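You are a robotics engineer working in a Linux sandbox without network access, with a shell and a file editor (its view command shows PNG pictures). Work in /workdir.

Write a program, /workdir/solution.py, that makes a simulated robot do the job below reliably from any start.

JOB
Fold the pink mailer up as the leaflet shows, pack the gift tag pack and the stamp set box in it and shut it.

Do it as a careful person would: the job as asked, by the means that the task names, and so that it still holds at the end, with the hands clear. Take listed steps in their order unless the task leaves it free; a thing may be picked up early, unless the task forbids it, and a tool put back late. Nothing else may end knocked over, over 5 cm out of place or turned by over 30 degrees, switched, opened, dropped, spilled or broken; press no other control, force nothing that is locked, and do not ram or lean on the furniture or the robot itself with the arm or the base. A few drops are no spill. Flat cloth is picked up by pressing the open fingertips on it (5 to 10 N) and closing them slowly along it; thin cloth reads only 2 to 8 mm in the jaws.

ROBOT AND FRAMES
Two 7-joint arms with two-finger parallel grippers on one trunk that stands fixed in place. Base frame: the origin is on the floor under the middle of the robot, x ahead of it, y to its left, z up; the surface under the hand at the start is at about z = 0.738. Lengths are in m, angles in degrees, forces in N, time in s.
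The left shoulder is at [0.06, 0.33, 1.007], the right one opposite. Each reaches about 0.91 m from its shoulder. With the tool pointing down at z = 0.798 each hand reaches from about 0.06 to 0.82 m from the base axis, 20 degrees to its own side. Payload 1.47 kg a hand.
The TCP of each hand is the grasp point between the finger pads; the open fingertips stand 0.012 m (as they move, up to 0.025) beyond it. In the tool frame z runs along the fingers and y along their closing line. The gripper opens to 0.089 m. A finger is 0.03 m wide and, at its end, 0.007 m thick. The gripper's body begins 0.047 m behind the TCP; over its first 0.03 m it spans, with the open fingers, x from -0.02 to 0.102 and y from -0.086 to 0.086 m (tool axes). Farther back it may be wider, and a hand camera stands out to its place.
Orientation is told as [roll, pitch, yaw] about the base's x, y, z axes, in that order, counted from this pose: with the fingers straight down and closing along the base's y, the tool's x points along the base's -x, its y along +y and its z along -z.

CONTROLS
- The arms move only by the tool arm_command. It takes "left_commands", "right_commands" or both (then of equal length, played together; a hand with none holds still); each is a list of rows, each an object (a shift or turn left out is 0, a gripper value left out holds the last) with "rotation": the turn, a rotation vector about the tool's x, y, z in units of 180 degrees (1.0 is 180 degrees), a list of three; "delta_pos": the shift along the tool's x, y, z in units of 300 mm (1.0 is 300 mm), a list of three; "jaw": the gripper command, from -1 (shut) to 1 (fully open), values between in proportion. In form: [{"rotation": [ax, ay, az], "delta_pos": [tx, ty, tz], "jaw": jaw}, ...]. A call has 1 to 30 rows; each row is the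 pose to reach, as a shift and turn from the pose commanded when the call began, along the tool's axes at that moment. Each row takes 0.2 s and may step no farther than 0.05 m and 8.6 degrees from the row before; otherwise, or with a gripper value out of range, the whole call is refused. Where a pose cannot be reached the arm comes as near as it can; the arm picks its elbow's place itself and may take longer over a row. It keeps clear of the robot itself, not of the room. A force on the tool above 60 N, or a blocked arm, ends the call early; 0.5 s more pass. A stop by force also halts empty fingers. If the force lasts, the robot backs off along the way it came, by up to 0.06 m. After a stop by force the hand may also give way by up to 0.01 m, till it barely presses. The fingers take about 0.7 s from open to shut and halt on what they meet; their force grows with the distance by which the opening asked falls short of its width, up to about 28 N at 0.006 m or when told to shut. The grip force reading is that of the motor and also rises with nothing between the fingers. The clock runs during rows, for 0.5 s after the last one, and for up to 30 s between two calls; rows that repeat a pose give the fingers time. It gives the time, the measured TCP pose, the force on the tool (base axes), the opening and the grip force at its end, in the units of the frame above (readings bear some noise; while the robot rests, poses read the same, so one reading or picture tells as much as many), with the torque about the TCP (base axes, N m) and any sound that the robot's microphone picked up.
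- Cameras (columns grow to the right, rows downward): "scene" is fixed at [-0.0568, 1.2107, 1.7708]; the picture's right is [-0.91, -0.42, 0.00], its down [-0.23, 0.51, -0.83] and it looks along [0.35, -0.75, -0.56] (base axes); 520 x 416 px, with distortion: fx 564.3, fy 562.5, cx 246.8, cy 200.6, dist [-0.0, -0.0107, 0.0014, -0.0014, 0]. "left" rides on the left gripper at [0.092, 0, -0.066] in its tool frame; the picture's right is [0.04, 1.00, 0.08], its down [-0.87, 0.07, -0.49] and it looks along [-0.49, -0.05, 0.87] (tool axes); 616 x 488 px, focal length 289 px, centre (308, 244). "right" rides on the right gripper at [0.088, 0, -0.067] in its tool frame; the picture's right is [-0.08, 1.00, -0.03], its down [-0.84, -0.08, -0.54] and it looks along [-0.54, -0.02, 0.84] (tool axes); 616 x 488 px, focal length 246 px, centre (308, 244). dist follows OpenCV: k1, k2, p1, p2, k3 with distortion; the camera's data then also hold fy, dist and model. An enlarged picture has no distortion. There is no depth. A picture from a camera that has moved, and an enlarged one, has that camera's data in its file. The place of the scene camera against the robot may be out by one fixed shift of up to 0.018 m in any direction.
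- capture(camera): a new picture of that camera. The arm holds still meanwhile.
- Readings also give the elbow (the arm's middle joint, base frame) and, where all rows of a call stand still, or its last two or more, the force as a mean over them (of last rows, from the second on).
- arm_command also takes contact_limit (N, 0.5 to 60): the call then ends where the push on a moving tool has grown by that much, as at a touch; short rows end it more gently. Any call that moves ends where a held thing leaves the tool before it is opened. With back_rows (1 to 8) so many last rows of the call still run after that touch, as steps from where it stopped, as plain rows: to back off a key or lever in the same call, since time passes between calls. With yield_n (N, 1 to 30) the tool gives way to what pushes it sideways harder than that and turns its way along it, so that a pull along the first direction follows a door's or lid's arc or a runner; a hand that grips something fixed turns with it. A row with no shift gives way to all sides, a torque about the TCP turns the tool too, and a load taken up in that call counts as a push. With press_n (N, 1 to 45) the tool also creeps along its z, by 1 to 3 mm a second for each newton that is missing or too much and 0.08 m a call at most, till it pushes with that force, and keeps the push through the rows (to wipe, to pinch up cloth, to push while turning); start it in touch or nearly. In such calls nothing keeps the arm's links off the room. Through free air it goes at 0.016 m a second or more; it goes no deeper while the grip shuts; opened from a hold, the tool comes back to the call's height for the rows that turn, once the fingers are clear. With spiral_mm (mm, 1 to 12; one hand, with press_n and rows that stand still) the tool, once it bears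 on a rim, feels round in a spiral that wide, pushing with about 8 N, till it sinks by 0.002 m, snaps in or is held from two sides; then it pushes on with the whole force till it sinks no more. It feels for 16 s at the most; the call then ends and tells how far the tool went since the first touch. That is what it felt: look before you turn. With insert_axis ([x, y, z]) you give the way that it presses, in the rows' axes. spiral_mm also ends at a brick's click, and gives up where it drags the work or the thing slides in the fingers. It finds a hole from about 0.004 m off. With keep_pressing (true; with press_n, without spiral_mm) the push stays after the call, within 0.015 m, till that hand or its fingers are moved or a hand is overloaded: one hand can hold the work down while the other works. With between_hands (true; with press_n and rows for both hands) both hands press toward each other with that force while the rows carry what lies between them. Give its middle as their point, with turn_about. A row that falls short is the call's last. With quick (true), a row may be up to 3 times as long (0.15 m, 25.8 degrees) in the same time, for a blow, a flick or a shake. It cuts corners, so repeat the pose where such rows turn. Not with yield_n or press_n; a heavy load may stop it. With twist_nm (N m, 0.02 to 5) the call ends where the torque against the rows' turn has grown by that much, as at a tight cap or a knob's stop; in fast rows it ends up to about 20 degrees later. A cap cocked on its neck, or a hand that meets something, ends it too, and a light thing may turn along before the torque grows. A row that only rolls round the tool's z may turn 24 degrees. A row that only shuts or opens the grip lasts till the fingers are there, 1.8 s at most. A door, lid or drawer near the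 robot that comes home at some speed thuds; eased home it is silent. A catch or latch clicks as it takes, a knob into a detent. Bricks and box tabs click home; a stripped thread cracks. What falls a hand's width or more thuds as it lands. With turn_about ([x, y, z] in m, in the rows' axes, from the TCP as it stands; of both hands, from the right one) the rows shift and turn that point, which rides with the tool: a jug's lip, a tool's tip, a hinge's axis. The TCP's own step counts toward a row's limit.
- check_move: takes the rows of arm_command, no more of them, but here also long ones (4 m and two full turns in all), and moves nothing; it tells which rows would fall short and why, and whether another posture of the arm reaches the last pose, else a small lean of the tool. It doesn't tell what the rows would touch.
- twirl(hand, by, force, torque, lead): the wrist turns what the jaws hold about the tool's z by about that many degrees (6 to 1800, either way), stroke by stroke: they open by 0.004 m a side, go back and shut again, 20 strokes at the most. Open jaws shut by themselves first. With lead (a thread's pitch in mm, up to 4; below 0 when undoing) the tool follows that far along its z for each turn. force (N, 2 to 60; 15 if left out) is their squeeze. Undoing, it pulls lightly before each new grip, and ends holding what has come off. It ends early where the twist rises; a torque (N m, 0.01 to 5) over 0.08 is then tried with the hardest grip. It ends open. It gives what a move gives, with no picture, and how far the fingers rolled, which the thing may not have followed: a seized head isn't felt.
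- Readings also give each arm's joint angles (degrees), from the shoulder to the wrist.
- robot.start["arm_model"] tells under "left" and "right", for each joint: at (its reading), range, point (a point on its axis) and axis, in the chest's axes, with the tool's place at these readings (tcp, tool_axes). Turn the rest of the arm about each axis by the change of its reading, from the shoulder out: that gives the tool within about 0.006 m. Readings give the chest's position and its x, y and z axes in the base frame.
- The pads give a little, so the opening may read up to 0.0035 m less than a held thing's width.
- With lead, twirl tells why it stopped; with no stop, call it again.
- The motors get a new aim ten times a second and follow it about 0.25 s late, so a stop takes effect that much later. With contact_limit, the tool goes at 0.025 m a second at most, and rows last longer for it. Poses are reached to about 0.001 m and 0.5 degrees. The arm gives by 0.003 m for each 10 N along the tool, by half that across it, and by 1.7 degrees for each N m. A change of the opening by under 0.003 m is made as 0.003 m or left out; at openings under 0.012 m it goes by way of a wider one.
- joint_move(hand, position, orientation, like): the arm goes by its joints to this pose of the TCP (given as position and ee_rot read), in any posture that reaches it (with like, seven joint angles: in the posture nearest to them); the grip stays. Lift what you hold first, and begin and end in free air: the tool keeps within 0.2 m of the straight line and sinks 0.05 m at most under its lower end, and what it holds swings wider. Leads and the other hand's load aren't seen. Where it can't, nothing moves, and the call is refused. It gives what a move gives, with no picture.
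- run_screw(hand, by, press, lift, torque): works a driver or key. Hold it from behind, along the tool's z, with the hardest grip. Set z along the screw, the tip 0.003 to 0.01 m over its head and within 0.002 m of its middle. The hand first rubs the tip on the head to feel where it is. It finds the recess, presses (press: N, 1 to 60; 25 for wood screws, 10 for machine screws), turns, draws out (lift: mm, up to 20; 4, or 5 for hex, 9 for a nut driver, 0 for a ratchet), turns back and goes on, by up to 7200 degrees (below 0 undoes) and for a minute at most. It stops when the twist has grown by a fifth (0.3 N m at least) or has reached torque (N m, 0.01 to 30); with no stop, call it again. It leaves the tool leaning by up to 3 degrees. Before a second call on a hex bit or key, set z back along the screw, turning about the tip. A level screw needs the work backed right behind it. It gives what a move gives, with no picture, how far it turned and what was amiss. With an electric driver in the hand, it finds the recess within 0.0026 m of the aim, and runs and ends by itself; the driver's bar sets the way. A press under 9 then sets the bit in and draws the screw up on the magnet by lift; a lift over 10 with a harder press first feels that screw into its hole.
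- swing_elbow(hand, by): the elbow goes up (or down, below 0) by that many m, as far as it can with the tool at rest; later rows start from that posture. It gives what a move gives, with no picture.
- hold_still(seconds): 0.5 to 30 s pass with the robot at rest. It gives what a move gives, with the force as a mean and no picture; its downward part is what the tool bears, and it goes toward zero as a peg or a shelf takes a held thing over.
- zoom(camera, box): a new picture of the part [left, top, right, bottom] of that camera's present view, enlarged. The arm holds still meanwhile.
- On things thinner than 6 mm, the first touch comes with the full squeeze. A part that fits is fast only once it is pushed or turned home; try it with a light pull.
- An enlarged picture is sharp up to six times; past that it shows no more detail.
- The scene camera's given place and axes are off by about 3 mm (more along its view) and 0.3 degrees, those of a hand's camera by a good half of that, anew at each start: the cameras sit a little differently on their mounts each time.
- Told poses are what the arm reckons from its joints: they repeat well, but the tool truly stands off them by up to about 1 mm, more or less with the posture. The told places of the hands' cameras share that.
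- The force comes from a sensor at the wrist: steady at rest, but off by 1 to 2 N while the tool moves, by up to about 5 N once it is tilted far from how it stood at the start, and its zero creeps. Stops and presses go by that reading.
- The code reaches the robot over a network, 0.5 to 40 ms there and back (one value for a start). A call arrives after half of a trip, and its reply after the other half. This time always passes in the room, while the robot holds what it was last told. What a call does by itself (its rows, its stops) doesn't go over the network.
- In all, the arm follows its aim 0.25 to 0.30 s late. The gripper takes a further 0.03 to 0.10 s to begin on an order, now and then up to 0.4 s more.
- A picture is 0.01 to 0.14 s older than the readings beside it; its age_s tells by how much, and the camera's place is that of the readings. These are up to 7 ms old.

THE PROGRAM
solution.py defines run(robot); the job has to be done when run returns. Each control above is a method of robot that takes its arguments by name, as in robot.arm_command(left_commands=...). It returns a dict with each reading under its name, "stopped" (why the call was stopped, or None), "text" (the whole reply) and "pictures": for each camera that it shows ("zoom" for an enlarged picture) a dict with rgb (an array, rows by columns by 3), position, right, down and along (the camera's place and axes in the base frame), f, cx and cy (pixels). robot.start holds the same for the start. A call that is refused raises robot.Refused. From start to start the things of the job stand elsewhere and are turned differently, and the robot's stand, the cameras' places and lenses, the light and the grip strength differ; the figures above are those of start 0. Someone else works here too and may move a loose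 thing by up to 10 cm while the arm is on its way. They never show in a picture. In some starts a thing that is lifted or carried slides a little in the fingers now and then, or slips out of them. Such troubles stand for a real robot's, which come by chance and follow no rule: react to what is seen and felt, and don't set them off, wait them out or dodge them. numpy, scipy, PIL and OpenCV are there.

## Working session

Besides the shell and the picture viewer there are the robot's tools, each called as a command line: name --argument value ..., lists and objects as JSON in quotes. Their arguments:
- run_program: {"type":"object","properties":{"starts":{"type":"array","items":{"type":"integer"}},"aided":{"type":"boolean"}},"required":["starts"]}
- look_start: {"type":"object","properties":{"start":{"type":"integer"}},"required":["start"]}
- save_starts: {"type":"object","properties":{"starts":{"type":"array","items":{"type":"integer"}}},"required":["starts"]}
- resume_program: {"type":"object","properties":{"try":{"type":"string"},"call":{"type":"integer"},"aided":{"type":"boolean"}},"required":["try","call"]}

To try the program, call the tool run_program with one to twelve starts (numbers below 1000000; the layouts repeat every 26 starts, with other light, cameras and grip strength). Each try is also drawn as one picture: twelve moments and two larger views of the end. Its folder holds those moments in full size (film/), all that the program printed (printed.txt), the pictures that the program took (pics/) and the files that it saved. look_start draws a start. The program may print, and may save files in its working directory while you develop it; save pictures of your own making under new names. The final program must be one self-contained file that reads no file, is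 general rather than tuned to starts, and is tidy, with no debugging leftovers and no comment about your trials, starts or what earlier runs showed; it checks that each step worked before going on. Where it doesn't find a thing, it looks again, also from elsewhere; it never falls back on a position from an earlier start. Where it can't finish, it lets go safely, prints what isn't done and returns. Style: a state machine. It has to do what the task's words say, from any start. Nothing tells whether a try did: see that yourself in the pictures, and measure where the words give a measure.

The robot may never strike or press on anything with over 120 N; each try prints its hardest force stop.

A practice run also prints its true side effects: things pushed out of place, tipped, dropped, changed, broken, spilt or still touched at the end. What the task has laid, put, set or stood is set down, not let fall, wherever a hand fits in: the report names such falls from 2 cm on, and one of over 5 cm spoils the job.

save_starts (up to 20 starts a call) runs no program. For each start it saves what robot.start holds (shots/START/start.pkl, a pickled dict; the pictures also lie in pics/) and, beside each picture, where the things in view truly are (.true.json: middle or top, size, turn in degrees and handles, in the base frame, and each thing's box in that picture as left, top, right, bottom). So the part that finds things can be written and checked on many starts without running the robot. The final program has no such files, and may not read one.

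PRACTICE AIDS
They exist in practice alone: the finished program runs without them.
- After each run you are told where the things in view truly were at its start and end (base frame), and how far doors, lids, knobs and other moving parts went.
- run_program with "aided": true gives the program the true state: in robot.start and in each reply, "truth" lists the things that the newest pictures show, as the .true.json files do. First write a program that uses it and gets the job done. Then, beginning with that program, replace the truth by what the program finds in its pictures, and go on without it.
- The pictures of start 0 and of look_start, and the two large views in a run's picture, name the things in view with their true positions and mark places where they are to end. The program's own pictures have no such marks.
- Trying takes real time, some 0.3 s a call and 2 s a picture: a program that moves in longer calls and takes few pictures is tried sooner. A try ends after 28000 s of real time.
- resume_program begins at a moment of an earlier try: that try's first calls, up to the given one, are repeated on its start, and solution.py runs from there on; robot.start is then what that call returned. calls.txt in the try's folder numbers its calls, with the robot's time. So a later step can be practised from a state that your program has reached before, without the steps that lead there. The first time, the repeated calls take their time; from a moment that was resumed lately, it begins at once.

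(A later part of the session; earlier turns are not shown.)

```bash
cd /workdir; sed -n 1,420p solution.py
```

```text
"""Fold the pink mailer, pack the gift tag pack and the stamp set box in it, and shut it.

Lengths are in mm and angles in degrees, except at the robot's interface.  The mailer's frame lies under
the middle of its floor: v points from the lid to the front wall, u to the right of that, z up.
"""
import collections
import contextlib
import enum
import itertools
import math
import re

import cv2
import numpy as np
from scipy.optimize import least_squares
from scipy.spatial.transform import Rotation

HANDS = ('left', 'right')
OTHER = {'left': 'right', 'right': 'left'}
SIDE = {'left': -1, 'right': 1}
X, Y, Z = np.eye(3)


def sin(angle):
    return np.sin(np.radians(angle))


def cos(angle):
    return np.cos(np.radians(angle))


def wrap(angle, period=360):
    return (angle + period / 2) % period - period / 2


def bearing(vector):
    return math.degrees(math.atan2(vector[1], vector[0]))


def rotation(vector):
    """Matrix of a rotation vector given in degrees."""
    return cv2.Rodrigues(np.radians(np.asarray(vector, float)))[0]


def rotation_vector(matrix):
    return np.degrees(Rotation.from_matrix(matrix).as_rotvec())


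class Trouble(Exception):
    """A step did not work out."""


# ---------------------------------------------------------------- moving the hands

DOWN = np.diag([-1.0, 1.0, -1.0])
FULL_JAW = 88.8
GIVE = 0.25                     # mm that the arm yields for each newton


def finger_reach(jaw):
    """How far the fingertips stand beyond the TCP at this opening."""
    return np.interp(jaw, [0, 15, 30, 45, 60, 75, FULL_JAW], [24, 24.7, 24.5, 23.2, 20.8, 17, 12])


class Pose:
    """A hand's pose, told by a point at its fingertips.

    yaw counts on past a half turn, so that blends stay in the wrist's range; lean is a level rotation vector.
    spot names the point: (x, y, finger) is that far from the tip of finger 1 or -1, or from midway for 0.
    """

    def __init__(self, point, yaw, lean=(0, 0), jaw=0.0, spot=(0, 0, 0)):
        self.values = np.r_[point, yaw, lean, jaw, spot].astype(float)
        self.point, self.yaw, self.lean, self.jaw, self.spot = self.values[:3], yaw, self.values[4:6], jaw, spot
        self.axes = rotation([*lean, 0]) @ rotation(Z * yaw) @ DOWN
        self.tcp = self.point - self.axes @ [spot[0], spot[1] + spot[2] * jaw / 2, finger_reach(jaw)]

    @classmethod
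    def of_axes(cls, point, axes, near_yaw, jaw, spot=(0, 0, 0)):
        turn = axes @ DOWN
        hinge = np.cross(Z, turn[:, 2])
        lean = hinge / max(np.linalg.norm(hinge), 1e-9) * math.degrees(math.atan2(np.linalg.norm(hinge), turn[2, 2]))
        yaw = bearing((rotation(-lean) @ turn)[:, 0])
        return cls(point, near_yaw + wrap(yaw - near_yaw), lean[:2], jaw, spot)

    def blend(self, other, share):
        values = self.values + (other.values - self.values) * share
        return Pose(values[:3], values[3], values[4:6], values[6], values[7:])

    def but(self, shift=0, jaw=None):
        return Pose(self.point + shift, self.yaw, self.lean, self.jaw if jaw is None else jaw, self.spot)

    def swung(self, pivot, turn):
        """This pose turned about a point by a rotation vector."""
        turn = rotation(turn)
        return Pose.of_axes(pivot + turn @ (self.point - pivot), turn @ self.axes, self.yaw, self.jaw, self.spot)


class Frame:
    """A level frame on the table; heading is the bearing of its v axis."""

    def __init__(self, origin, heading):
        self.origin, self.heading = np.array(origin, float), heading
        self.axes = rotation(Z * (heading - 90))

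    def to_base(self, point):
        return self.origin + np.asarray(point) @ self.axes.T

    def from_base(self, point):
        return (np.asarray(point) - self.origin) @ self.axes

    def turned(self, angle):
        return Frame(self.origin, wrap(self.heading + angle))

    def moved(self, origin, turn):
        return Frame(origin, self.heading + turn)

    def pose(self, hand, u, v, z, spin, out=0, near=0, jaw=0, spot=(0, 0, 0)):
        """A pose that mirrors with the hand: u counts toward that hand's side.

        The camera sticks out toward the robot at spin 0, toward the other hand at 90 and away from the robot
        at 180.  The hand leans to its own side by out and toward the robot by near.
        """
        side = SIDE[hand]
        yaw = self.heading - side * spin
        lean = rotation(self.axes[:, 0] * near) @ rotation(self.axes[:, 1] * side * out)
        return Pose.of_axes(self.to_base([side * u, v, z]), lean @ rotation(Z * yaw) @ DOWN, yaw, jaw,
                            (spot[0], -side * spot[1], -side * spot[2]))


class Hands:
    """Turns paths of poses into rows for arm_command.  load tells where a hand took up what it carries."""

    def __init__(self, robot):
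        self.robot, self.reply, self.heard = robot, robot.start, ''
        self.pose, self.aim, self.load = {}, {}, {}
        self.height_error, self.have_touched = dict.fromkeys(HANDS, 0), set()
        for hand in HANDS:
            spin = 360 if self.reply[f'{hand}_joint angles'][6] > 0 else 0
            self.take_measured(hand, -SIDE[hand] * spin, self.opening(hand))

    def measured(self, hand):
        axes = Rotation.from_euler('xyz', self.reply[f'{hand}_ee_rot'], degrees=True).as_matrix() @ DOWN
        return np.array(self.reply[f'{hand}_position']) * 1000 - Z * self.height_error[hand], axes

    def force(self, hand):
        return np.array(self.reply[f'{hand}_wrist_force'])

    def opening(self, hand):
        return self.reply[f'{hand}_grip_width'] * 1000

    def take_measured(self, hand, near_yaw, jaw):
        tcp, axes = self.measured(hand)
        self.pose[hand] = Pose.of_axes(tcp + axes[:, 2] * finger_reach(jaw), axes, near_yaw, jaw)
        self.aim[hand] = tcp - GIVE * self.force(hand), axes

    def touched(self, hand, height):
        """Corrects a hand that met the table at this height over it, and the other one till it has felt for itself."""
        for each in {hand} | set(HANDS) - self.have_touched:
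            self.height_error[each] += height
            self.pose[each] = self.pose[each].but(-Z * height)
            self.aim[each] = self.aim[each][0] - Z * height, self.aim[each][1]
        self.have_touched.add(hand)

    def wait(self, seconds):
        self.reply = self.robot.hold_still(seconds=seconds)
        self.heard += self.reply['text']

    def raise_elbow(self, hand):
        """Untwists the upper arm, which keeps the elbow clear of the walls and of what stands on the table."""
        with contextlib.suppress(self.robot.Refused):
            _, tilt, twist, *_ = self.reply[f'{hand}_joint angles']
            if abs(twist) > 20 and abs(tilt * sin(twist)) > 5:
                self.reply = self.robot.swing_elbow(hand=hand, by=0.3)
                self.take_measured(hand, self.pose[hand].yaw, self.pose[hand].jaw)
            pan, tilt, twist, *others = self.reply[f'{hand}_joint angles']
            if abs(twist) > 25:
                self.reply = self.robot.joint_move(hand=hand, position=self.reply[f'{hand}_position'],
                                                   orientation=self.reply[f'{hand}_ee_rot'],
                                                   like=[pan + twist, float(tilt * cos(twist)), 0, *others])
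                self.take_measured(hand, self.pose[hand].yaw, self.pose[hand].jaw)

    def steps(self, paths, stride, swing):
        """Cuts the paths, which are played together, into steps of at most stride mm and swing degrees."""
        steps, last = [], {hand: self.pose[hand] for hand in paths}
        for index in range(max(map(len, paths.values()))):
            goal = {hand: path[min(index, len(path) - 1)] for hand, path in paths.items()}
            count = 1
            for hand in paths:
                fine = [last[hand].blend(goal[hand], share) for share in np.linspace(0, 1, 9)]
                for a, b in zip(fine, fine[1:]):
                    need = max(np.linalg.norm(b.tcp - a.tcp) / stride, abs(b.jaw - a.jaw) / 20,
                               np.linalg.norm(rotation_vector(a.axes.T @ b.axes)) / swing)
                    count = max(count, math.ceil(8 * need - 0.01))
            steps += [{hand: last[hand].blend(goal[hand], (i + 1) / count) for hand in paths} for i in range(count)]
            last = goal
        return steps

    def row(self, hand, pose):
        tcp, axes = self.aim[hand]
        return {'delta_pos': ((pose.tcp - tcp) @ axes / 300).tolist(),
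                'rotation': (rotation_vector(axes.T @ pose.axes) / 180).tolist(),
                'jaw': float(np.clip(2 * pose.jaw / FULL_JAW - 1, -1, 1))}

    def move(self, paths, stride=30, swing=8, holding=False, **options):
        """Plays {hand: poses}.  Returns False where the touch asked for with contact_limit ended it."""
        steps = self.steps(paths, stride, swing)
        while steps:
            batch = steps[:30]
            rows = {f'{hand}_commands': [self.row(hand, step[hand]) for step in batch] for hand in paths}
            self.reply = self.robot.arm_command(**rows, **options)
            self.heard += self.reply['text']
            stopped = self.reply['stopped'] or ''
            row = re.search(r'row (\d+)', stopped)
            done = int(row.group(1)) if row else len(batch)
            for hand, goal in batch[done - 1].items():
                tcp, axes = self.measured(hand)
                if stopped or 'press_n' in options:
                    self.take_measured(hand, goal.yaw, goal.jaw)
                elif np.linalg.norm(tcp - goal.tcp) > 8 + 2 * GIVE * np.linalg.norm(self.force(hand)):
                    self.take_measured(hand, goal.yaw, goal.jaw)
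                    raise Trouble(f'the {hand} hand fell short of its place')
                else:
                    self.pose[hand], self.aim[hand] = goal, (goal.tcp, goal.axes)
                    off = max(np.linalg.norm(tcp - goal.tcp), 2 * np.linalg.norm(rotation_vector(axes.T @ goal.axes)))
                    if off > 1 and np.linalg.norm(self.force(hand)) < 4:
                        self.aim[hand] = tcp, axes
            if 'as much as was asked' in stopped:
                return False
            if stopped and (holding or 'left the tool' not in stopped):
                raise Trouble(stopped)
            if stopped:
                steps = self.steps({hand: [step[hand] for step in steps[done - 1:]] for hand in paths}, stride, swing)
            else:
                steps = steps[done:]
        return True

    def travel(self, paths):
        """A fast move through free air."""
        self.move(paths, stride=80, swing=22, quick=True)

    def press(self, hand, pose, force):
        """Sets the fingertips down at this pose and leaves them pressing."""
        self.move({hand: [pose.but(Z * 2)]})
        self.move({hand: [pose] * 3}, press_n=force, keep_pressing=True)

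    def lift(self, *hands):
        """Takes pressing hands off the work."""
        self.nudge({hand: self.pose[hand].but(Z * 22) for hand in hands})

    def nudge(self, goals):
        """A short move of hands that may be under load.  How far the arms had yielded shows only afterwards."""
        rows = {f'{hand}_commands': [self.row(hand, goal)] * 3 for hand, goal in goals.items()}
        self.reply = self.robot.arm_command(**rows)
        for hand, goal in goals.items():
            self.take_measured(hand, goal.yaw, goal.jaw)

    def draw_back(self, hand, height):
        """Opens the fingers a little, backs the hand off along them and raises it to this height."""
        self.take_measured(hand, self.pose[hand].yaw, self.opening(hand))
        self.nudge({hand: self.pose[hand].but(jaw=min(self.opening(hand) + 15, FULL_JAW))})
        for step in range(11):
            pose = self.pose[hand]
            if step > 1 and pose.point[2] > height - 10:
                break
            self.nudge({hand: pose.but(-pose.axes[:, 2] * 30 if step < 4 else Z * 30)})


# ---------------------------------------------------------------- the mailer's shape

BOARD = 3.0
HUB = np.array([0, -45.6, 0])   # middle of the circle round the flat blank
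SWEEP = 233                     # radius of that circle
CORE = 88                       # radius of the part round the hub on which a fingertip finds room

# Straight stretches of the flat blank's rim that a fingertip can push on, each with its outward normal.
RIMS = [(np.array([side * u, v, 0]), normal * [side, 1, 0]) for u, v, normal in (
    (182, 49.5, Y), (182, -49.5, -Y), (71.5, -236, X), (133.8, 82, X), (127.4, -178, X)) for side in (-1, 1)]


def lay_out_panels():
    """Each panel's parent and outline on the flat blank; an outline begins and ends on its crease."""
    def across(*half):
        return [*half, *[(-u, v) for u, v in half[::-1]]]

    def along(*half):
        return [*half, *[(u, -v) for u, v in half[::-1]]]

    ear = [(84.9, 56.5), (129.5, 56.5), (133.8, 61), (133.8, 96.4), (109.4, 110.5), (84.9, 112)]
    wing = [(77, 116.6), (88, 118.6), (100, 126.6), (113, 140.7), (127.4, 161), (127.4, 194), (77, 211.6)]
    panels = {'floor': (None, across((88.3, 54), (88.3, -54))),
              'front wall': ('floor', across((84.9, 54), (84.9, 114.4), (11, 114.4), (7, 105))),
              'back wall': ('floor', across((84.9, -54), (84.9, -114.8))),
              'lid': ('back wall', across((77, -114.8), (77, -219.4))),
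              'tuck flap': ('lid', across((71.5, -219.4), (71.5, -252), (65, -267), (50, -273)))}
    for hand, side in SIDE.items():
        for name, parent, outline, way in (
                ('front ear', 'front wall', ear, 1), ('back ear', 'back wall', ear, -1), ('lid wing', 'lid', wing, -1),
                ('outer wall', 'floor', along((88.3, 54.7), (149.4, 54.7)), 1),
                ('wall top', f'{hand} outer wall', along((149.4, 51), (156.1, 51)), 1),
                ('inner wall', f'{hand} wall top', along((156.1, 50.5), (213.5, 47.5)), 1)):
            panels[f'{hand} {name}'] = parent, [(side * u, way * v) for u, v in outline]
    return {name: (parent, np.array([(u, v, BOARD / 2) for u, v in outline]))
            for name, (parent, outline) in panels.items()}


def cut_edges(outline):
    """Tells for the edge that leads to each corner whether it is cut rather than creased."""
    creases = np.array([(other[0] + other[-1]) / 2 for parent, other in PANELS.values() if parent])
    return [np.linalg.norm(creases - middle, axis=1).min() > 3.2 for middle in (outline + np.roll(outline, 1, 0)) / 2]


PANELS = lay_out_panels()
CUT = {name: cut_edges(outline) for name, (_, outline) in PANELS.items()}


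def folded(frame, angles):
    """Each panel's outline and normal in the base frame, with its creases folded up by these angles."""
    placed, shape = {None: (frame.axes, frame.origin)}, {}
    for name, (parent, outline) in PANELS.items():
        axes, origin = placed[parent]
        if angles.get(name):
            crease = outline[0] - outline[-1]
            crease *= np.sign(np.cross(crease, outline[2] - outline[0])[2]) / np.linalg.norm(crease)
            fold = rotation(crease * angles[name])
            axes, origin = axes @ fold, origin + axes @ (outline[0] - fold @ outline[0])
        placed[name] = axes, origin
        shape[name] = origin + outline @ axes.T, axes[:, 2]
    return shape


# ---------------------------------------------------------------- seeing

NOMINAL_TABLE = 740.0
MAGENTA = (0.5, -1, 0.5)
FOOT = 5.5                      # height over its crease from which a standing wall shows
CAMERA_SPREAD = (1.5, 1.5, 2.5, 0.17, 0.17, 0.17, 0.5)    # its shift, its turn and the pixels by which pink bleeds


def grid(*ranges):
    return np.stack(np.meshgrid(*ranges, indexing='ij'), -1)


def gripper_blocks(jaw, loaded):
    """Blocks round the load, fingers, links, body, wrist and camera of a hand, each as points in the tool's frame."""
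    half = jaw / 2
    blocks = [((-55, 55), (-half - 3, half + 3), (10, 38))] * loaded + [
              ((-18, 18), (half - 2, half + 16), (-25, 27)), ((-18, 18), (2 - half, -half - 16), (-25, 27)),
              ((-18, 18), (-62 - half / 2, 62 + half / 2), (-60, -15)), ((-38, 38), (-54, 54), (-150, -45)),
              ((-60, 60), (-60, 60), (-330, -150)), ((25, 115), (-25, 25), (-125, -60))]
    return [grid(*[np.linspace(*span, 5) for span in block]).reshape(-1, 3) for block in blocks]


def tint(rgb, weights):
    return rgb @ np.float32(weights) / np.maximum(rgb.mean(-1), 0.28)


class Camera:
    """What has been learnt about a hand's camera: its colour cast and the error of its told place."""

    def __init__(self, hand):
        self.hand, self.neutral, self.error = hand, None, np.zeros(len(CAMERA_SPREAD))


class View:
    """One picture of a hand's camera."""

    def __init__(self, picture, camera, hands):
        self.camera, self.focal, self.centre = camera, picture['f'], np.array([picture['cx'], picture['cy']]) - 0.5
        self.told = np.array(picture['position']) * 1000, np.array([picture[key] for key in ('right', 'down', 'along')])
        self.correct(camera.error)
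        self.free, self.sizes = np.ones(picture['rgb'].shape[:2], bool), {}
        for hand in HANDS:
            tcp, axes = hands.measured(hand)
            for block in gripper_blocks(hands.opening(hand), hand in hands.load)[:-2 if hand == camera.hand else None]:
                self.hide(tcp + block @ axes.T)
        self.rgb = picture['rgb'].astype(np.float32) + 8
        if camera.neutral is None:
            upper = cv2.blur(self.rgb, (5, 5))[:len(self.rgb) // 2].reshape(-1, 3)
            magenta = tint(upper, MAGENTA)
            camera.neutral = np.median(upper[magenta < np.percentile(magenta, 20) + 0.06], 0)
        self.rgb /= camera.neutral
        magenta = tint(self.rgb, MAGENTA)
        coloured = magenta[self.free & (magenta > 0.11)]
        level = np.median(coloured) if len(coloured) > 500 else 0.2
        self.pink = np.clip((magenta / level - 0.5) / 0.6 + 0.5, 0, 1).astype(np.float32)

    def correct(self, error):
        origin, axes = self.told
        self.origin, self.axes, self.bleed = origin + error[:3] @ axes, rotation(error[3:6]) @ axes, error[6]

    def carried(self, here, there):
        """This view as if the hand, with what it holds, stood at the pose there instead of here."""
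        turn = there.axes @ here.axes.T
        self.origin, self.axes = there.tcp + turn @ (self.origin - here.tcp), self.axes @ turn.T
        return self

    def hide(self, points):
        """Leaves the part of the picture that these points span out of all comparisons."""
        points = points[(points - self.origin) @ self.axes[2] > 5]
        if len(points):
            hull = cv2.convexHull(self.project(points).astype(np.int32))
            self.free, self.sizes = cv2.fillConvexPoly(np.uint8(self.free), hull, 0) > 0, {}

    def project(self, points):
        local = (points - self.origin) @ self.axes.T
        return self.centre + self.focal * local[..., :2] / np.maximum(local[..., 2:], 5)

    def meet(self, pixels, height):
        """Where the rays of these pixels meet a level plane."""
        rays = np.c_[(pixels - self.centre) / self.focal, np.ones(len(pixels))] @ self.axes
        return self.origin + rays * (height - self.origin[2]) / np.minimum(rays[:, 2:], -0.05)

    def shrunk(self, scale):
        if scale not in self.sizes:
            self.sizes[scale] = shrunk(self.pink, scale), shrunk(np.float32(self.free), scale) > 0.97
        return self.sizes[scale]

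    def sample(self, image, points):
        """The image's values at a grid of points; NaN where they are out of sight."""
```

```bash
cd /workdir && sed -n 420,800p solution.py
```

```text
        """The image's values at a grid of points; NaN where they are out of sight."""
        image = image.astype(np.float32)
        image[~self.free] = np.nan
        return cv2.remap(image, self.project(points).astype(np.float32), None, cv2.INTER_LINEAR,
                         borderValue=(np.nan,) * 3)


def frame_of(state):
    return Frame([state['x'], state['y'], state['z']], state['heading'])


def drawn(view, shape, scale):
    """How pink the view, shrunk by scale, would be with the mailer in this shape.  Cut edges are not pink."""
    def pixels(points):
        return np.round(((view.project(points) + 0.5) * 2 * scale - 0.5) * 16).astype(np.int32)
    canvas = np.zeros([2 * round(size * scale) for size in view.free.shape], np.uint8)
    for name in sorted(shape, key=lambda name: -np.linalg.norm(shape[name][0].mean(0) - view.origin)):
        outline, normal = shape[name]
        facing = np.sign(normal @ (view.origin - outline[0]))
        near = outline + normal * facing * BOARD / 2
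        face, back = pixels(np.array([near, 2 * outline - near]))
        for i, cut in enumerate(CUT[name]):
            edge = np.array([face[i - 1], face[i], back[i], back[i - 1]])
            cv2.fillConvexPoly(canvas, edge, 0 if cut else 255, shift=4)
        cv2.fillPoly(canvas, [face], 255, shift=4)
        if facing < 0 and PANELS[name][0] == 'floor':
            cv2.fillConvexPoly(canvas, pixels(np.r_[near[[0, -1]] - Z * BOARD, near[[-1, 0]] + Z * FOOT]), 0, shift=4)
    pink = shrunk(canvas, 0.5) / 255
    return pink + 1.6 * (view.bleed * scale - 0.25) * pink * (1 - pink)


def shrunk(image, scale):
    size = [round(size * scale) for size in image.shape[::-1]]
    return cv2.GaussianBlur(cv2.resize(image, size, interpolation=cv2.INTER_AREA).astype(np.float32), (5, 5), 1)


def fit(views, state, spreads, scales=(0.125, 0.25, 0.5, 1)):
    """Adjusts the values named in spreads, each trusted to about that much, till the mailer covers what is pink.

    A name (camera, index) stands for a part of that camera's error.
    """
    names, spread = list(spreads), np.array(list(spreads.values()), float)
    first = np.array([name[0].error[name[1]] if isinstance(name, tuple) else state[name] for name in names], float)

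    def pictures(values, scale):
        trial = {**state, **dict(zip(names, values))}
        shape = folded(frame_of(trial), trial)
        for view in views:
            view.correct(np.array([trial.get((view.camera, i), error) for i, error in enumerate(view.camera.error)]))
        return np.concatenate([drawn(view, shape, scale).ravel() for view in views])

    values = first.copy()
    for scale in scales:
        seen, free = (np.concatenate([view.shrunk(scale)[i].ravel() for view in views]) for i in (0, 1))
        steps = np.diag(np.minimum(spread, 0.7 / scale))
        for _ in range(6):
            now = pictures(values, scale)
            band = np.flatnonzero(free & (now > 0.03) & (now < 0.97))
            slopes = np.array([(pictures(values + step, scale)[band] - pictures(values - step, scale)[band])
                               / (2 * step.max()) for step in steps])
            misfit = seen[band] - now[band]
            weighted = slopes / (1 + (misfit * scale / 0.3) ** 2) * 2
            change = np.linalg.solve(weighted @ slopes.T + np.diag(spread ** -2),
                                     weighted @ misfit + (first - values) / spread ** 2)
            values += change
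            if np.all(np.abs(change) < 0.4 * steps.max(0)):
                break
    pictures(values, scales[0])
    return {**state, **dict(zip(names, values))}


def compared(views, state, scale):
    """For each view how pink it should be, how pink it is and where it is not hidden."""
    shape = folded(frame_of(state), state)
    return [(drawn(view, shape, scale), *view.shrunk(scale)) for view in views]


def mismatch(views, state):
    """The share of the mailer in this state that is at odds with the views."""
    wrong = whole = 0
    for due, seen, free in compared(views, state, 0.25):
        near = cv2.dilate(due, np.ones((15, 15))) > 0.5
        wrong += np.sum(free & near & (np.abs(due - seen) > 0.5))
        whole += np.sum(free & (due > 0.5))
    return (wrong + 10) / (whole + 10)


def best_of(views, choices, scale=0.5):
    """Of these (state, penalty) pairs the state that suits the views best."""
    def cost(choice):
        return choice[1] + sum(np.sum((due - seen)[free] ** 2) for due, seen, free in compared(views, choice[0], scale))
    return min(choices, key=cost)[0]


def search_near(views, state):
    """The rough state of a mailer that has been shifted or turned."""
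    for shifts, turns in ((range(-120, 121, 40), range(-180, 180, 15)), (range(-28, 29, 14), range(-12, 13, 6))):
        trials = [{**state, 'x': state['x'] + x, 'y': state['y'] + y, 'heading': state['heading'] + turn}
                  for x, y, turn in itertools.product(shifts, shifts, turns)]
        state = best_of(views, [(trial, 0) for trial in trials], 0.125)
    return state


def find_blank(views, table):
    """Searches the whole table for the flat blank.  Returns its rough state."""
    cell = 5
    xs, ys = np.arange(50, 1050, cell), np.arange(-700, 700, cell)
    votes = np.array([view.sample(view.pink, grid(xs, ys, [table + BOARD])[:, :, 0]) - 0.5 for view in views])
    evidence = np.float32(np.nansum(votes, 0) / np.maximum(np.isfinite(votes).sum(0), 1))
    reach, found = SWEEP // cell + 5, []
    for heading in range(-180, 180, 4):
        frame = Frame(Frame([0, 0, 0], heading).to_base(-HUB), heading)
        template = np.zeros((2 * reach + 1,) * 2, np.float32)
        for outline, _ in folded(frame, {}).values():
            cv2.fillPoly(template, [np.round(outline[:, 1::-1] / cell + reach).astype(np.int32)], 1)
        template = 2 * template - cv2.dilate(template, np.ones((7, 7)))
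        _, score, _, (column, row) = cv2.minMaxLoc(cv2.matchTemplate(evidence, template, cv2.TM_CCORR))
        found.append((score, xs[row + reach] + frame.origin[0], ys[column + reach] + frame.origin[1], heading))
    _, x, y, heading = max(found)
    return {'x': x, 'y': y, 'z': table, 'heading': heading}


def find_edge(views, hub):
    """The table's near edge, as a frame that lies on it opposite the hub and heads into the table.

    Lines drawn over the table toward the robot each vote for the first step in colour that they meet.
    """
    points, votes = hub + grid(np.arange(40, -380, -2.0), np.arange(-400, 401, 2.0), [0])[:, :, 0], []
    for view in views:
        colour = view.sample(view.rgb, points)
        colour[cv2.dilate(np.uint8(view.sample(view.pink, points) > 0.5), np.ones((5, 5))) > 0] = np.nan
        colour = cv2.GaussianBlur(colour, (7, 3), 0)
        steps = np.abs(colour[4:] - colour[:-4]).sum(-1)
        clear = steps > 0.03 + 3 * np.nanmedian(np.append(steps[:50], 0.02))
        peaks = clear[1:-1] & (steps[1:-1] >= steps[2:]) & (steps[1:-1] >= steps[:-2])
        votes += [points[3 + line.argmax(), i] for i, line in enumerate(peaks.T) if line.any()]
    votes, lines = np.reshape(votes, (-1, 3)), []
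    for heading in np.arange(-30, 30.1, 0.25):
        depths = Frame(hub, heading).from_base(votes[votes[:, 0] > 235])[:, 1]
        support = np.convolve(np.histogram(depths, np.arange(-380.5, -60))[0], np.hanning(13), 'same')
        lines.append((support.max(), support.argmax() - 380, heading))
    support, depth, heading = max(lines)
    if support < 50 * len(views):
        raise Trouble("the table's edge is not to be seen")
    return Frame(Frame(hub, heading).to_base([0, depth, 0]), heading)


# Each item's colours, as weights of red, green and blue: its border, then the emblem on its white label.
ITEMS = {'gift tag pack': (((0.5, 0, -0.5), (0, 1, -1)), (-0.5, 1, -0.5)),
         'stamp set box': (((-1, 0.5, 0.5), (-1.2, 1.2, 0)), (1, -0.5, -0.5))}
ITEM_HEIGHT = 17
CONTENTS = grid([-64, 64], [-52, 48], [BOARD, BOARD + ITEM_HEIGHT]).reshape(-1, 3)
PLACE = {'x': 20, 'y': 20, 'heading': 8}


class Item:
    """A small box whose length lies along the v axis of its frame."""

    def __init__(self, x, y, z, heading, width, length):
        self.values = np.array([x, y, z, heading, width, length], float)
        self.frame, self.width, self.length = Frame([x, y, z], heading), width, length

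    def corners(self):
        cube = grid([-0.5, 0.5], [-0.5, 0.5], [0, 1]).reshape(-1, 3)
        return self.frame.to_base(cube * [self.width, self.length, ITEM_HEIGHT])


def item_outlines(view, name):
    """Outlines, in pixels, of whatever has this item's colour round its emblem or, lying face down, all over."""
    borders, emblem = ITEMS[name]
    rgb = cv2.GaussianBlur(view.rgb, (3, 3), 0.6)
    border = np.min([tint(rgb, weights) for weights in borders], 0)
    marked = tint(rgb, emblem) > 0.15
    for level in (0.08, 0.16):
        blobs = cv2.dilate(np.uint8(border > level), np.ones((5, 5)))
        for blob in cv2.findContours(blobs, cv2.RETR_EXTERNAL, cv2.CHAIN_APPROX_SIMPLE)[0]:
            blob = cv2.convexHull(blob)
            if cv2.contourArea(blob) < 250:
                continue
            inside = cv2.fillConvexPoly(np.zeros_like(blobs), blob, 1) > 0
            rim = inside & (border > max(0.07, 0.33 * np.percentile(border[inside], 95)))
            plain = rim.sum() > 0.65 * inside.sum()
            if plain or rim.sum() > 30 and (marked & inside & ~rim).sum() > 0.008 * inside.sum():
                yield cv2.convexHull(cv2.findNonZero(np.uint8(rim)))[:, 0].astype(float), plain


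def fit_item(view, outline, guess, spreads):
    """The item near the guess that fills this outline best, and by how many mm it misses."""
    ways = np.array([cos(np.arange(0, 360, 7.5)), sin(np.arange(0, 360, 7.5))])
    pixel = np.linalg.norm(guess.frame.origin - view.origin) / view.focal

    def misses(values):
        return ((view.project(Item(*values).corners()) @ ways).max(0) - (outline @ ways).max(0) - 0.5) * pixel
    values = least_squares(lambda values: np.r_[misses(values) / 3, (values - guess.values) / spreads], guess.values).x
    return Item(*values), np.abs(misses(values)).mean()


def find_item(views, name, height):
    """The item as it lies at this height, from the view that shows it best, or None."""
    found = []
    for view in views:
        for outline, plain in item_outlines(view, name):
            low, high = (np.float32(view.meet(outline, z)[:, :2]) for z in (height, height + ITEM_HEIGHT))
            area, common = cv2.intersectConvexConvex(cv2.convexHull(low), cv2.convexHull(high))
            if not 2000 < area < 8000 or low[:, 0].min() < 150:
                continue
            middle, sides, angle = cv2.minAreaRect(common)
            guess = Item(*middle, height, wrap(angle + 90 * (sides[1] > sides[0]), 180), *sorted(sides))
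            item, miss = fit_item(view, outline, guess, [30, 30, 0.1, 30, 30, 30])
            cut_off = np.isnan(view.sample(view.pink, item.corners()[None])).any()
            if miss < 3 and 36 < item.width < 62 and 1.45 < item.length / item.width < 2.1:
                doubt = miss + 3 * cut_off + 6 * plain + np.linalg.norm(item.frame.origin - view.origin) / 300
                found.append((doubt, len(found), item))
    return min(found)[2] if found else None


class Eyes:
    """Keeps track of where the mailer is and how far each crease is folded.  Loose panels may stand at any angle."""

    def __init__(self, robot, hands):
        self.robot, self.hands = robot, hands
        self.cameras = {hand: Camera(hand) for hand in HANDS}
        self.state, self.loose, self.filled = {'z': NOMINAL_TABLE, **dict.fromkeys(PANELS, 0)}, [], False

    def views(self, hands):
        return [View(self.robot.capture(camera=hand)['pictures'][hand], self.cameras[hand], self.hands)
                for hand in hands]

    def expect(self, frame=None, angles=()):
        if frame:
            self.state.update(x=frame.origin[0], y=frame.origin[1], heading=wrap(frame.heading))
        self.state.update(angles)

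    def find_flat(self, views):
        state = fit(views, find_blank(views, self.state['z']), {**PLACE, 'z': 15}, (0.125, 0.25, 0.5))
        if mismatch(views, state) > 0.15:
            raise Trouble('the flat mailer is not to be seen')
        self.state.update(state)

    def calibrate(self, views):
        """Learns the errors of the cameras from several views of the flat blank."""
        if max(mismatch([view], self.state) for view in views) > 0.15:
            raise Trouble('the mailer has been moved')
        spreads = {(camera, i): spread for camera in self.cameras.values() for i, spread in enumerate(CAMERA_SPREAD)}
        self.state = fit(views, self.state, {**PLACE, 'z': 10, **spreads}, (0.25, 1))
        for camera in self.cameras.values():
            camera.error = np.array([self.state.pop((camera, i)) for i in range(len(CAMERA_SPREAD))])

    def measure(self, views):
        """Measures the mailer's place and its loose panels.  Returns how far it was from its expected place."""
        for searching in (False, True):
            state = search_near(views, self.state) if searching else self.state
            for view in views if self.filled else ():
                view.hide(frame_of(state).to_base(CONTENTS))
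            spreads = {**PLACE, **{wall: 5 for wall in ('front wall', 'back wall') if state.get(wall, 0) > 20}}
            state = fit(views, state, spreads, (0.125, 0.25, 0.5))
            for panel in self.loose:
                state = best_of(views, [({**state, panel: state[panel] + change}, min(abs(change), 30) / 2)
                                        for change in range(-150, 151, 10) if -60 < state[panel] + change < 115])
            spreads.update(dict.fromkeys(self.loose, 6))
            state = fit(views, state, spreads, (0.25, 0.5, 1) if self.loose else (1,))
            misfit = mismatch(views, state)
            if misfit < 0.2:
                break
        else:
            raise Trouble('the mailer does not look as it should')
        moved = np.linalg.norm(frame_of(state).to_base(CONTENTS) - frame_of(self.state).to_base(CONTENTS), axis=1).max()
        self.state = {**state, 'heading': wrap(state['heading'])}
        return moved


# ---------------------------------------------------------------- working on the mailer

TURN_DEPTH = 170                # how far from the table's edge the blank's hub lies while it is turned
REACH = 670                     # level distance from its shoulder up to which a hand can stand upright
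HAND_LENGTH = 290               # from the fingertips to the wrist
ASIDE = 140                     # how far the mailer is drawn away from a hand that comes in low from the side
GRIP_HEIGHT = 8                 # of the fingertips over an item's bottom
EAR_STROKE = ((160, 0, 30), (160, 112, 24), (110, 112, 12), (118, 88, 12), (118, 70, 12), (111, 45, 15), (95, 22, 20),
              (75, 9, 24), (60, 13, 24), (55, 21, 24))      # low and rising, or the wall tips and wedges its ear
VANTAGES = ((200, 500, 360), (320, 480, 340), (130, 560, 340), (260, 400, 380))


def about_hub(hub, heading):
    return Frame(Frame(hub, heading).to_base(-HUB), heading)


class Worker:
    """The robot at the table.  edge lies on the table's near edge; bench is where the mailer is worked on."""

    def __init__(self, robot):
        self.hands = Hands(robot)
        self.eyes = Eyes(robot, self.hands)
        self.shoulder = {hand: np.array(robot.start['arm_model'][hand]['point'][1][:2]) * 1000 for hand in HANDS}
        self.vantages = itertools.cycle(VANTAGES)
        self.edge = self.bench = self.holder = None
        self.items, self.packed, self.rolled, self.barred_way = {}, {}, set(), 0
        self.overfold = {'front wall': 149, 'back wall': 150.5}

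    @property
    def frame(self):
        return frame_of(self.eyes.state)

    def angle(self, panel):
        return self.eyes.state.get(panel, 0)

    def overhang(self, v):
        return -self.edge.from_base(self.frame.to_base([0, v, 0]))[1]

    def distance(self, hand, point):
        return np.linalg.norm(point[:2] - self.shoulder[hand])

    def nearer_first(self, point):
        return sorted(HANDS, key=lambda hand: self.distance(hand, point))

    def go(self, hand, *poses, **options):
        return self.hands.move({hand: list(poses)}, **options)

    # looking

    def from_above(self, vantage):
        self.leave_front_wall()
        room = Frame([0, 0, self.eyes.state['z']], 0)
        self.hands.travel({hand: [room.pose(hand, *vantage, 180, near=17)] * 3 for hand in HANDS})
        return self.eyes.views(HANDS)

    def lookout(self, hand):
        u = self.bench.from_base(self.frame.origin)[0] * SIDE[hand]
        folded_up = self.angle(f'{hand} outer wall') / 90
        return self.bench.pose(hand, u + 150, 15, 200 + 30 * folded_up, 270, out=20 + 13 * folded_up)

    def aside(self, hand):
        """Where an idle hand leaves the other one room over the mailer."""
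        return self.lookout(hand).but(self.bench.axes[:, 0] * SIDE[hand] * 130)

    def from_the_sides(self):
        free = [hand for hand in HANDS if hand != self.holder]
        self.hands.travel({hand: [self.lookout(hand)] * 3 for hand in free})
        for hand in free:
            self.hands.raise_elbow(hand)
        return self.eyes.views(free)

    def watch(self):
        self.eyes.measure(self.from_the_sides())

    @contextlib.contextmanager
    def folding(self, angles):
        """Brackets the strokes that are to leave panels at these angles, and measures what they did."""
        self.eyes.loose = list(angles)
        yield
        self.eyes.expect(angles=angles)
        self.watch()
        self.eyes.loose = []

    def confirm(self, *hands):
        """A last look before a hand meets the mailer."""
        moved = self.eyes.measure(self.eyes.views(hands))
        if moved > 8:
            raise Trouble('the mailer has been moved')

    def find_bench(self, views):
        self.edge = find_edge(views, self.frame.to_base(HUB))
        depth = np.clip(500 + self.edge.from_base([0, 0, 0])[1], 110, 190)
        self.bench = Frame(self.edge.to_base([0, depth, 0]), self.edge.heading)

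    def survey(self):
        for hand in HANDS:
            self.hands.raise_elbow(hand)
        views = self.from_above(next(self.vantages))
        self.eyes.find_flat(views)
        self.find_bench(views)
        views += self.from_the_sides()
        self.eyes.calibrate(views)
        self.hands.have_touched.clear()
        self.find_bench(views)
        self.items = {name: find_item(views, name, self.frame.origin[2]) for name in ITEMS}

    def locate(self, name):
        """The item as it was last seen.  Where it has been lost, it is searched for."""
        for vantage in VANTAGES:
            self.items[name] = self.items[name] or find_item(self.from_above(vantage), name, self.frame.origin[2])
```

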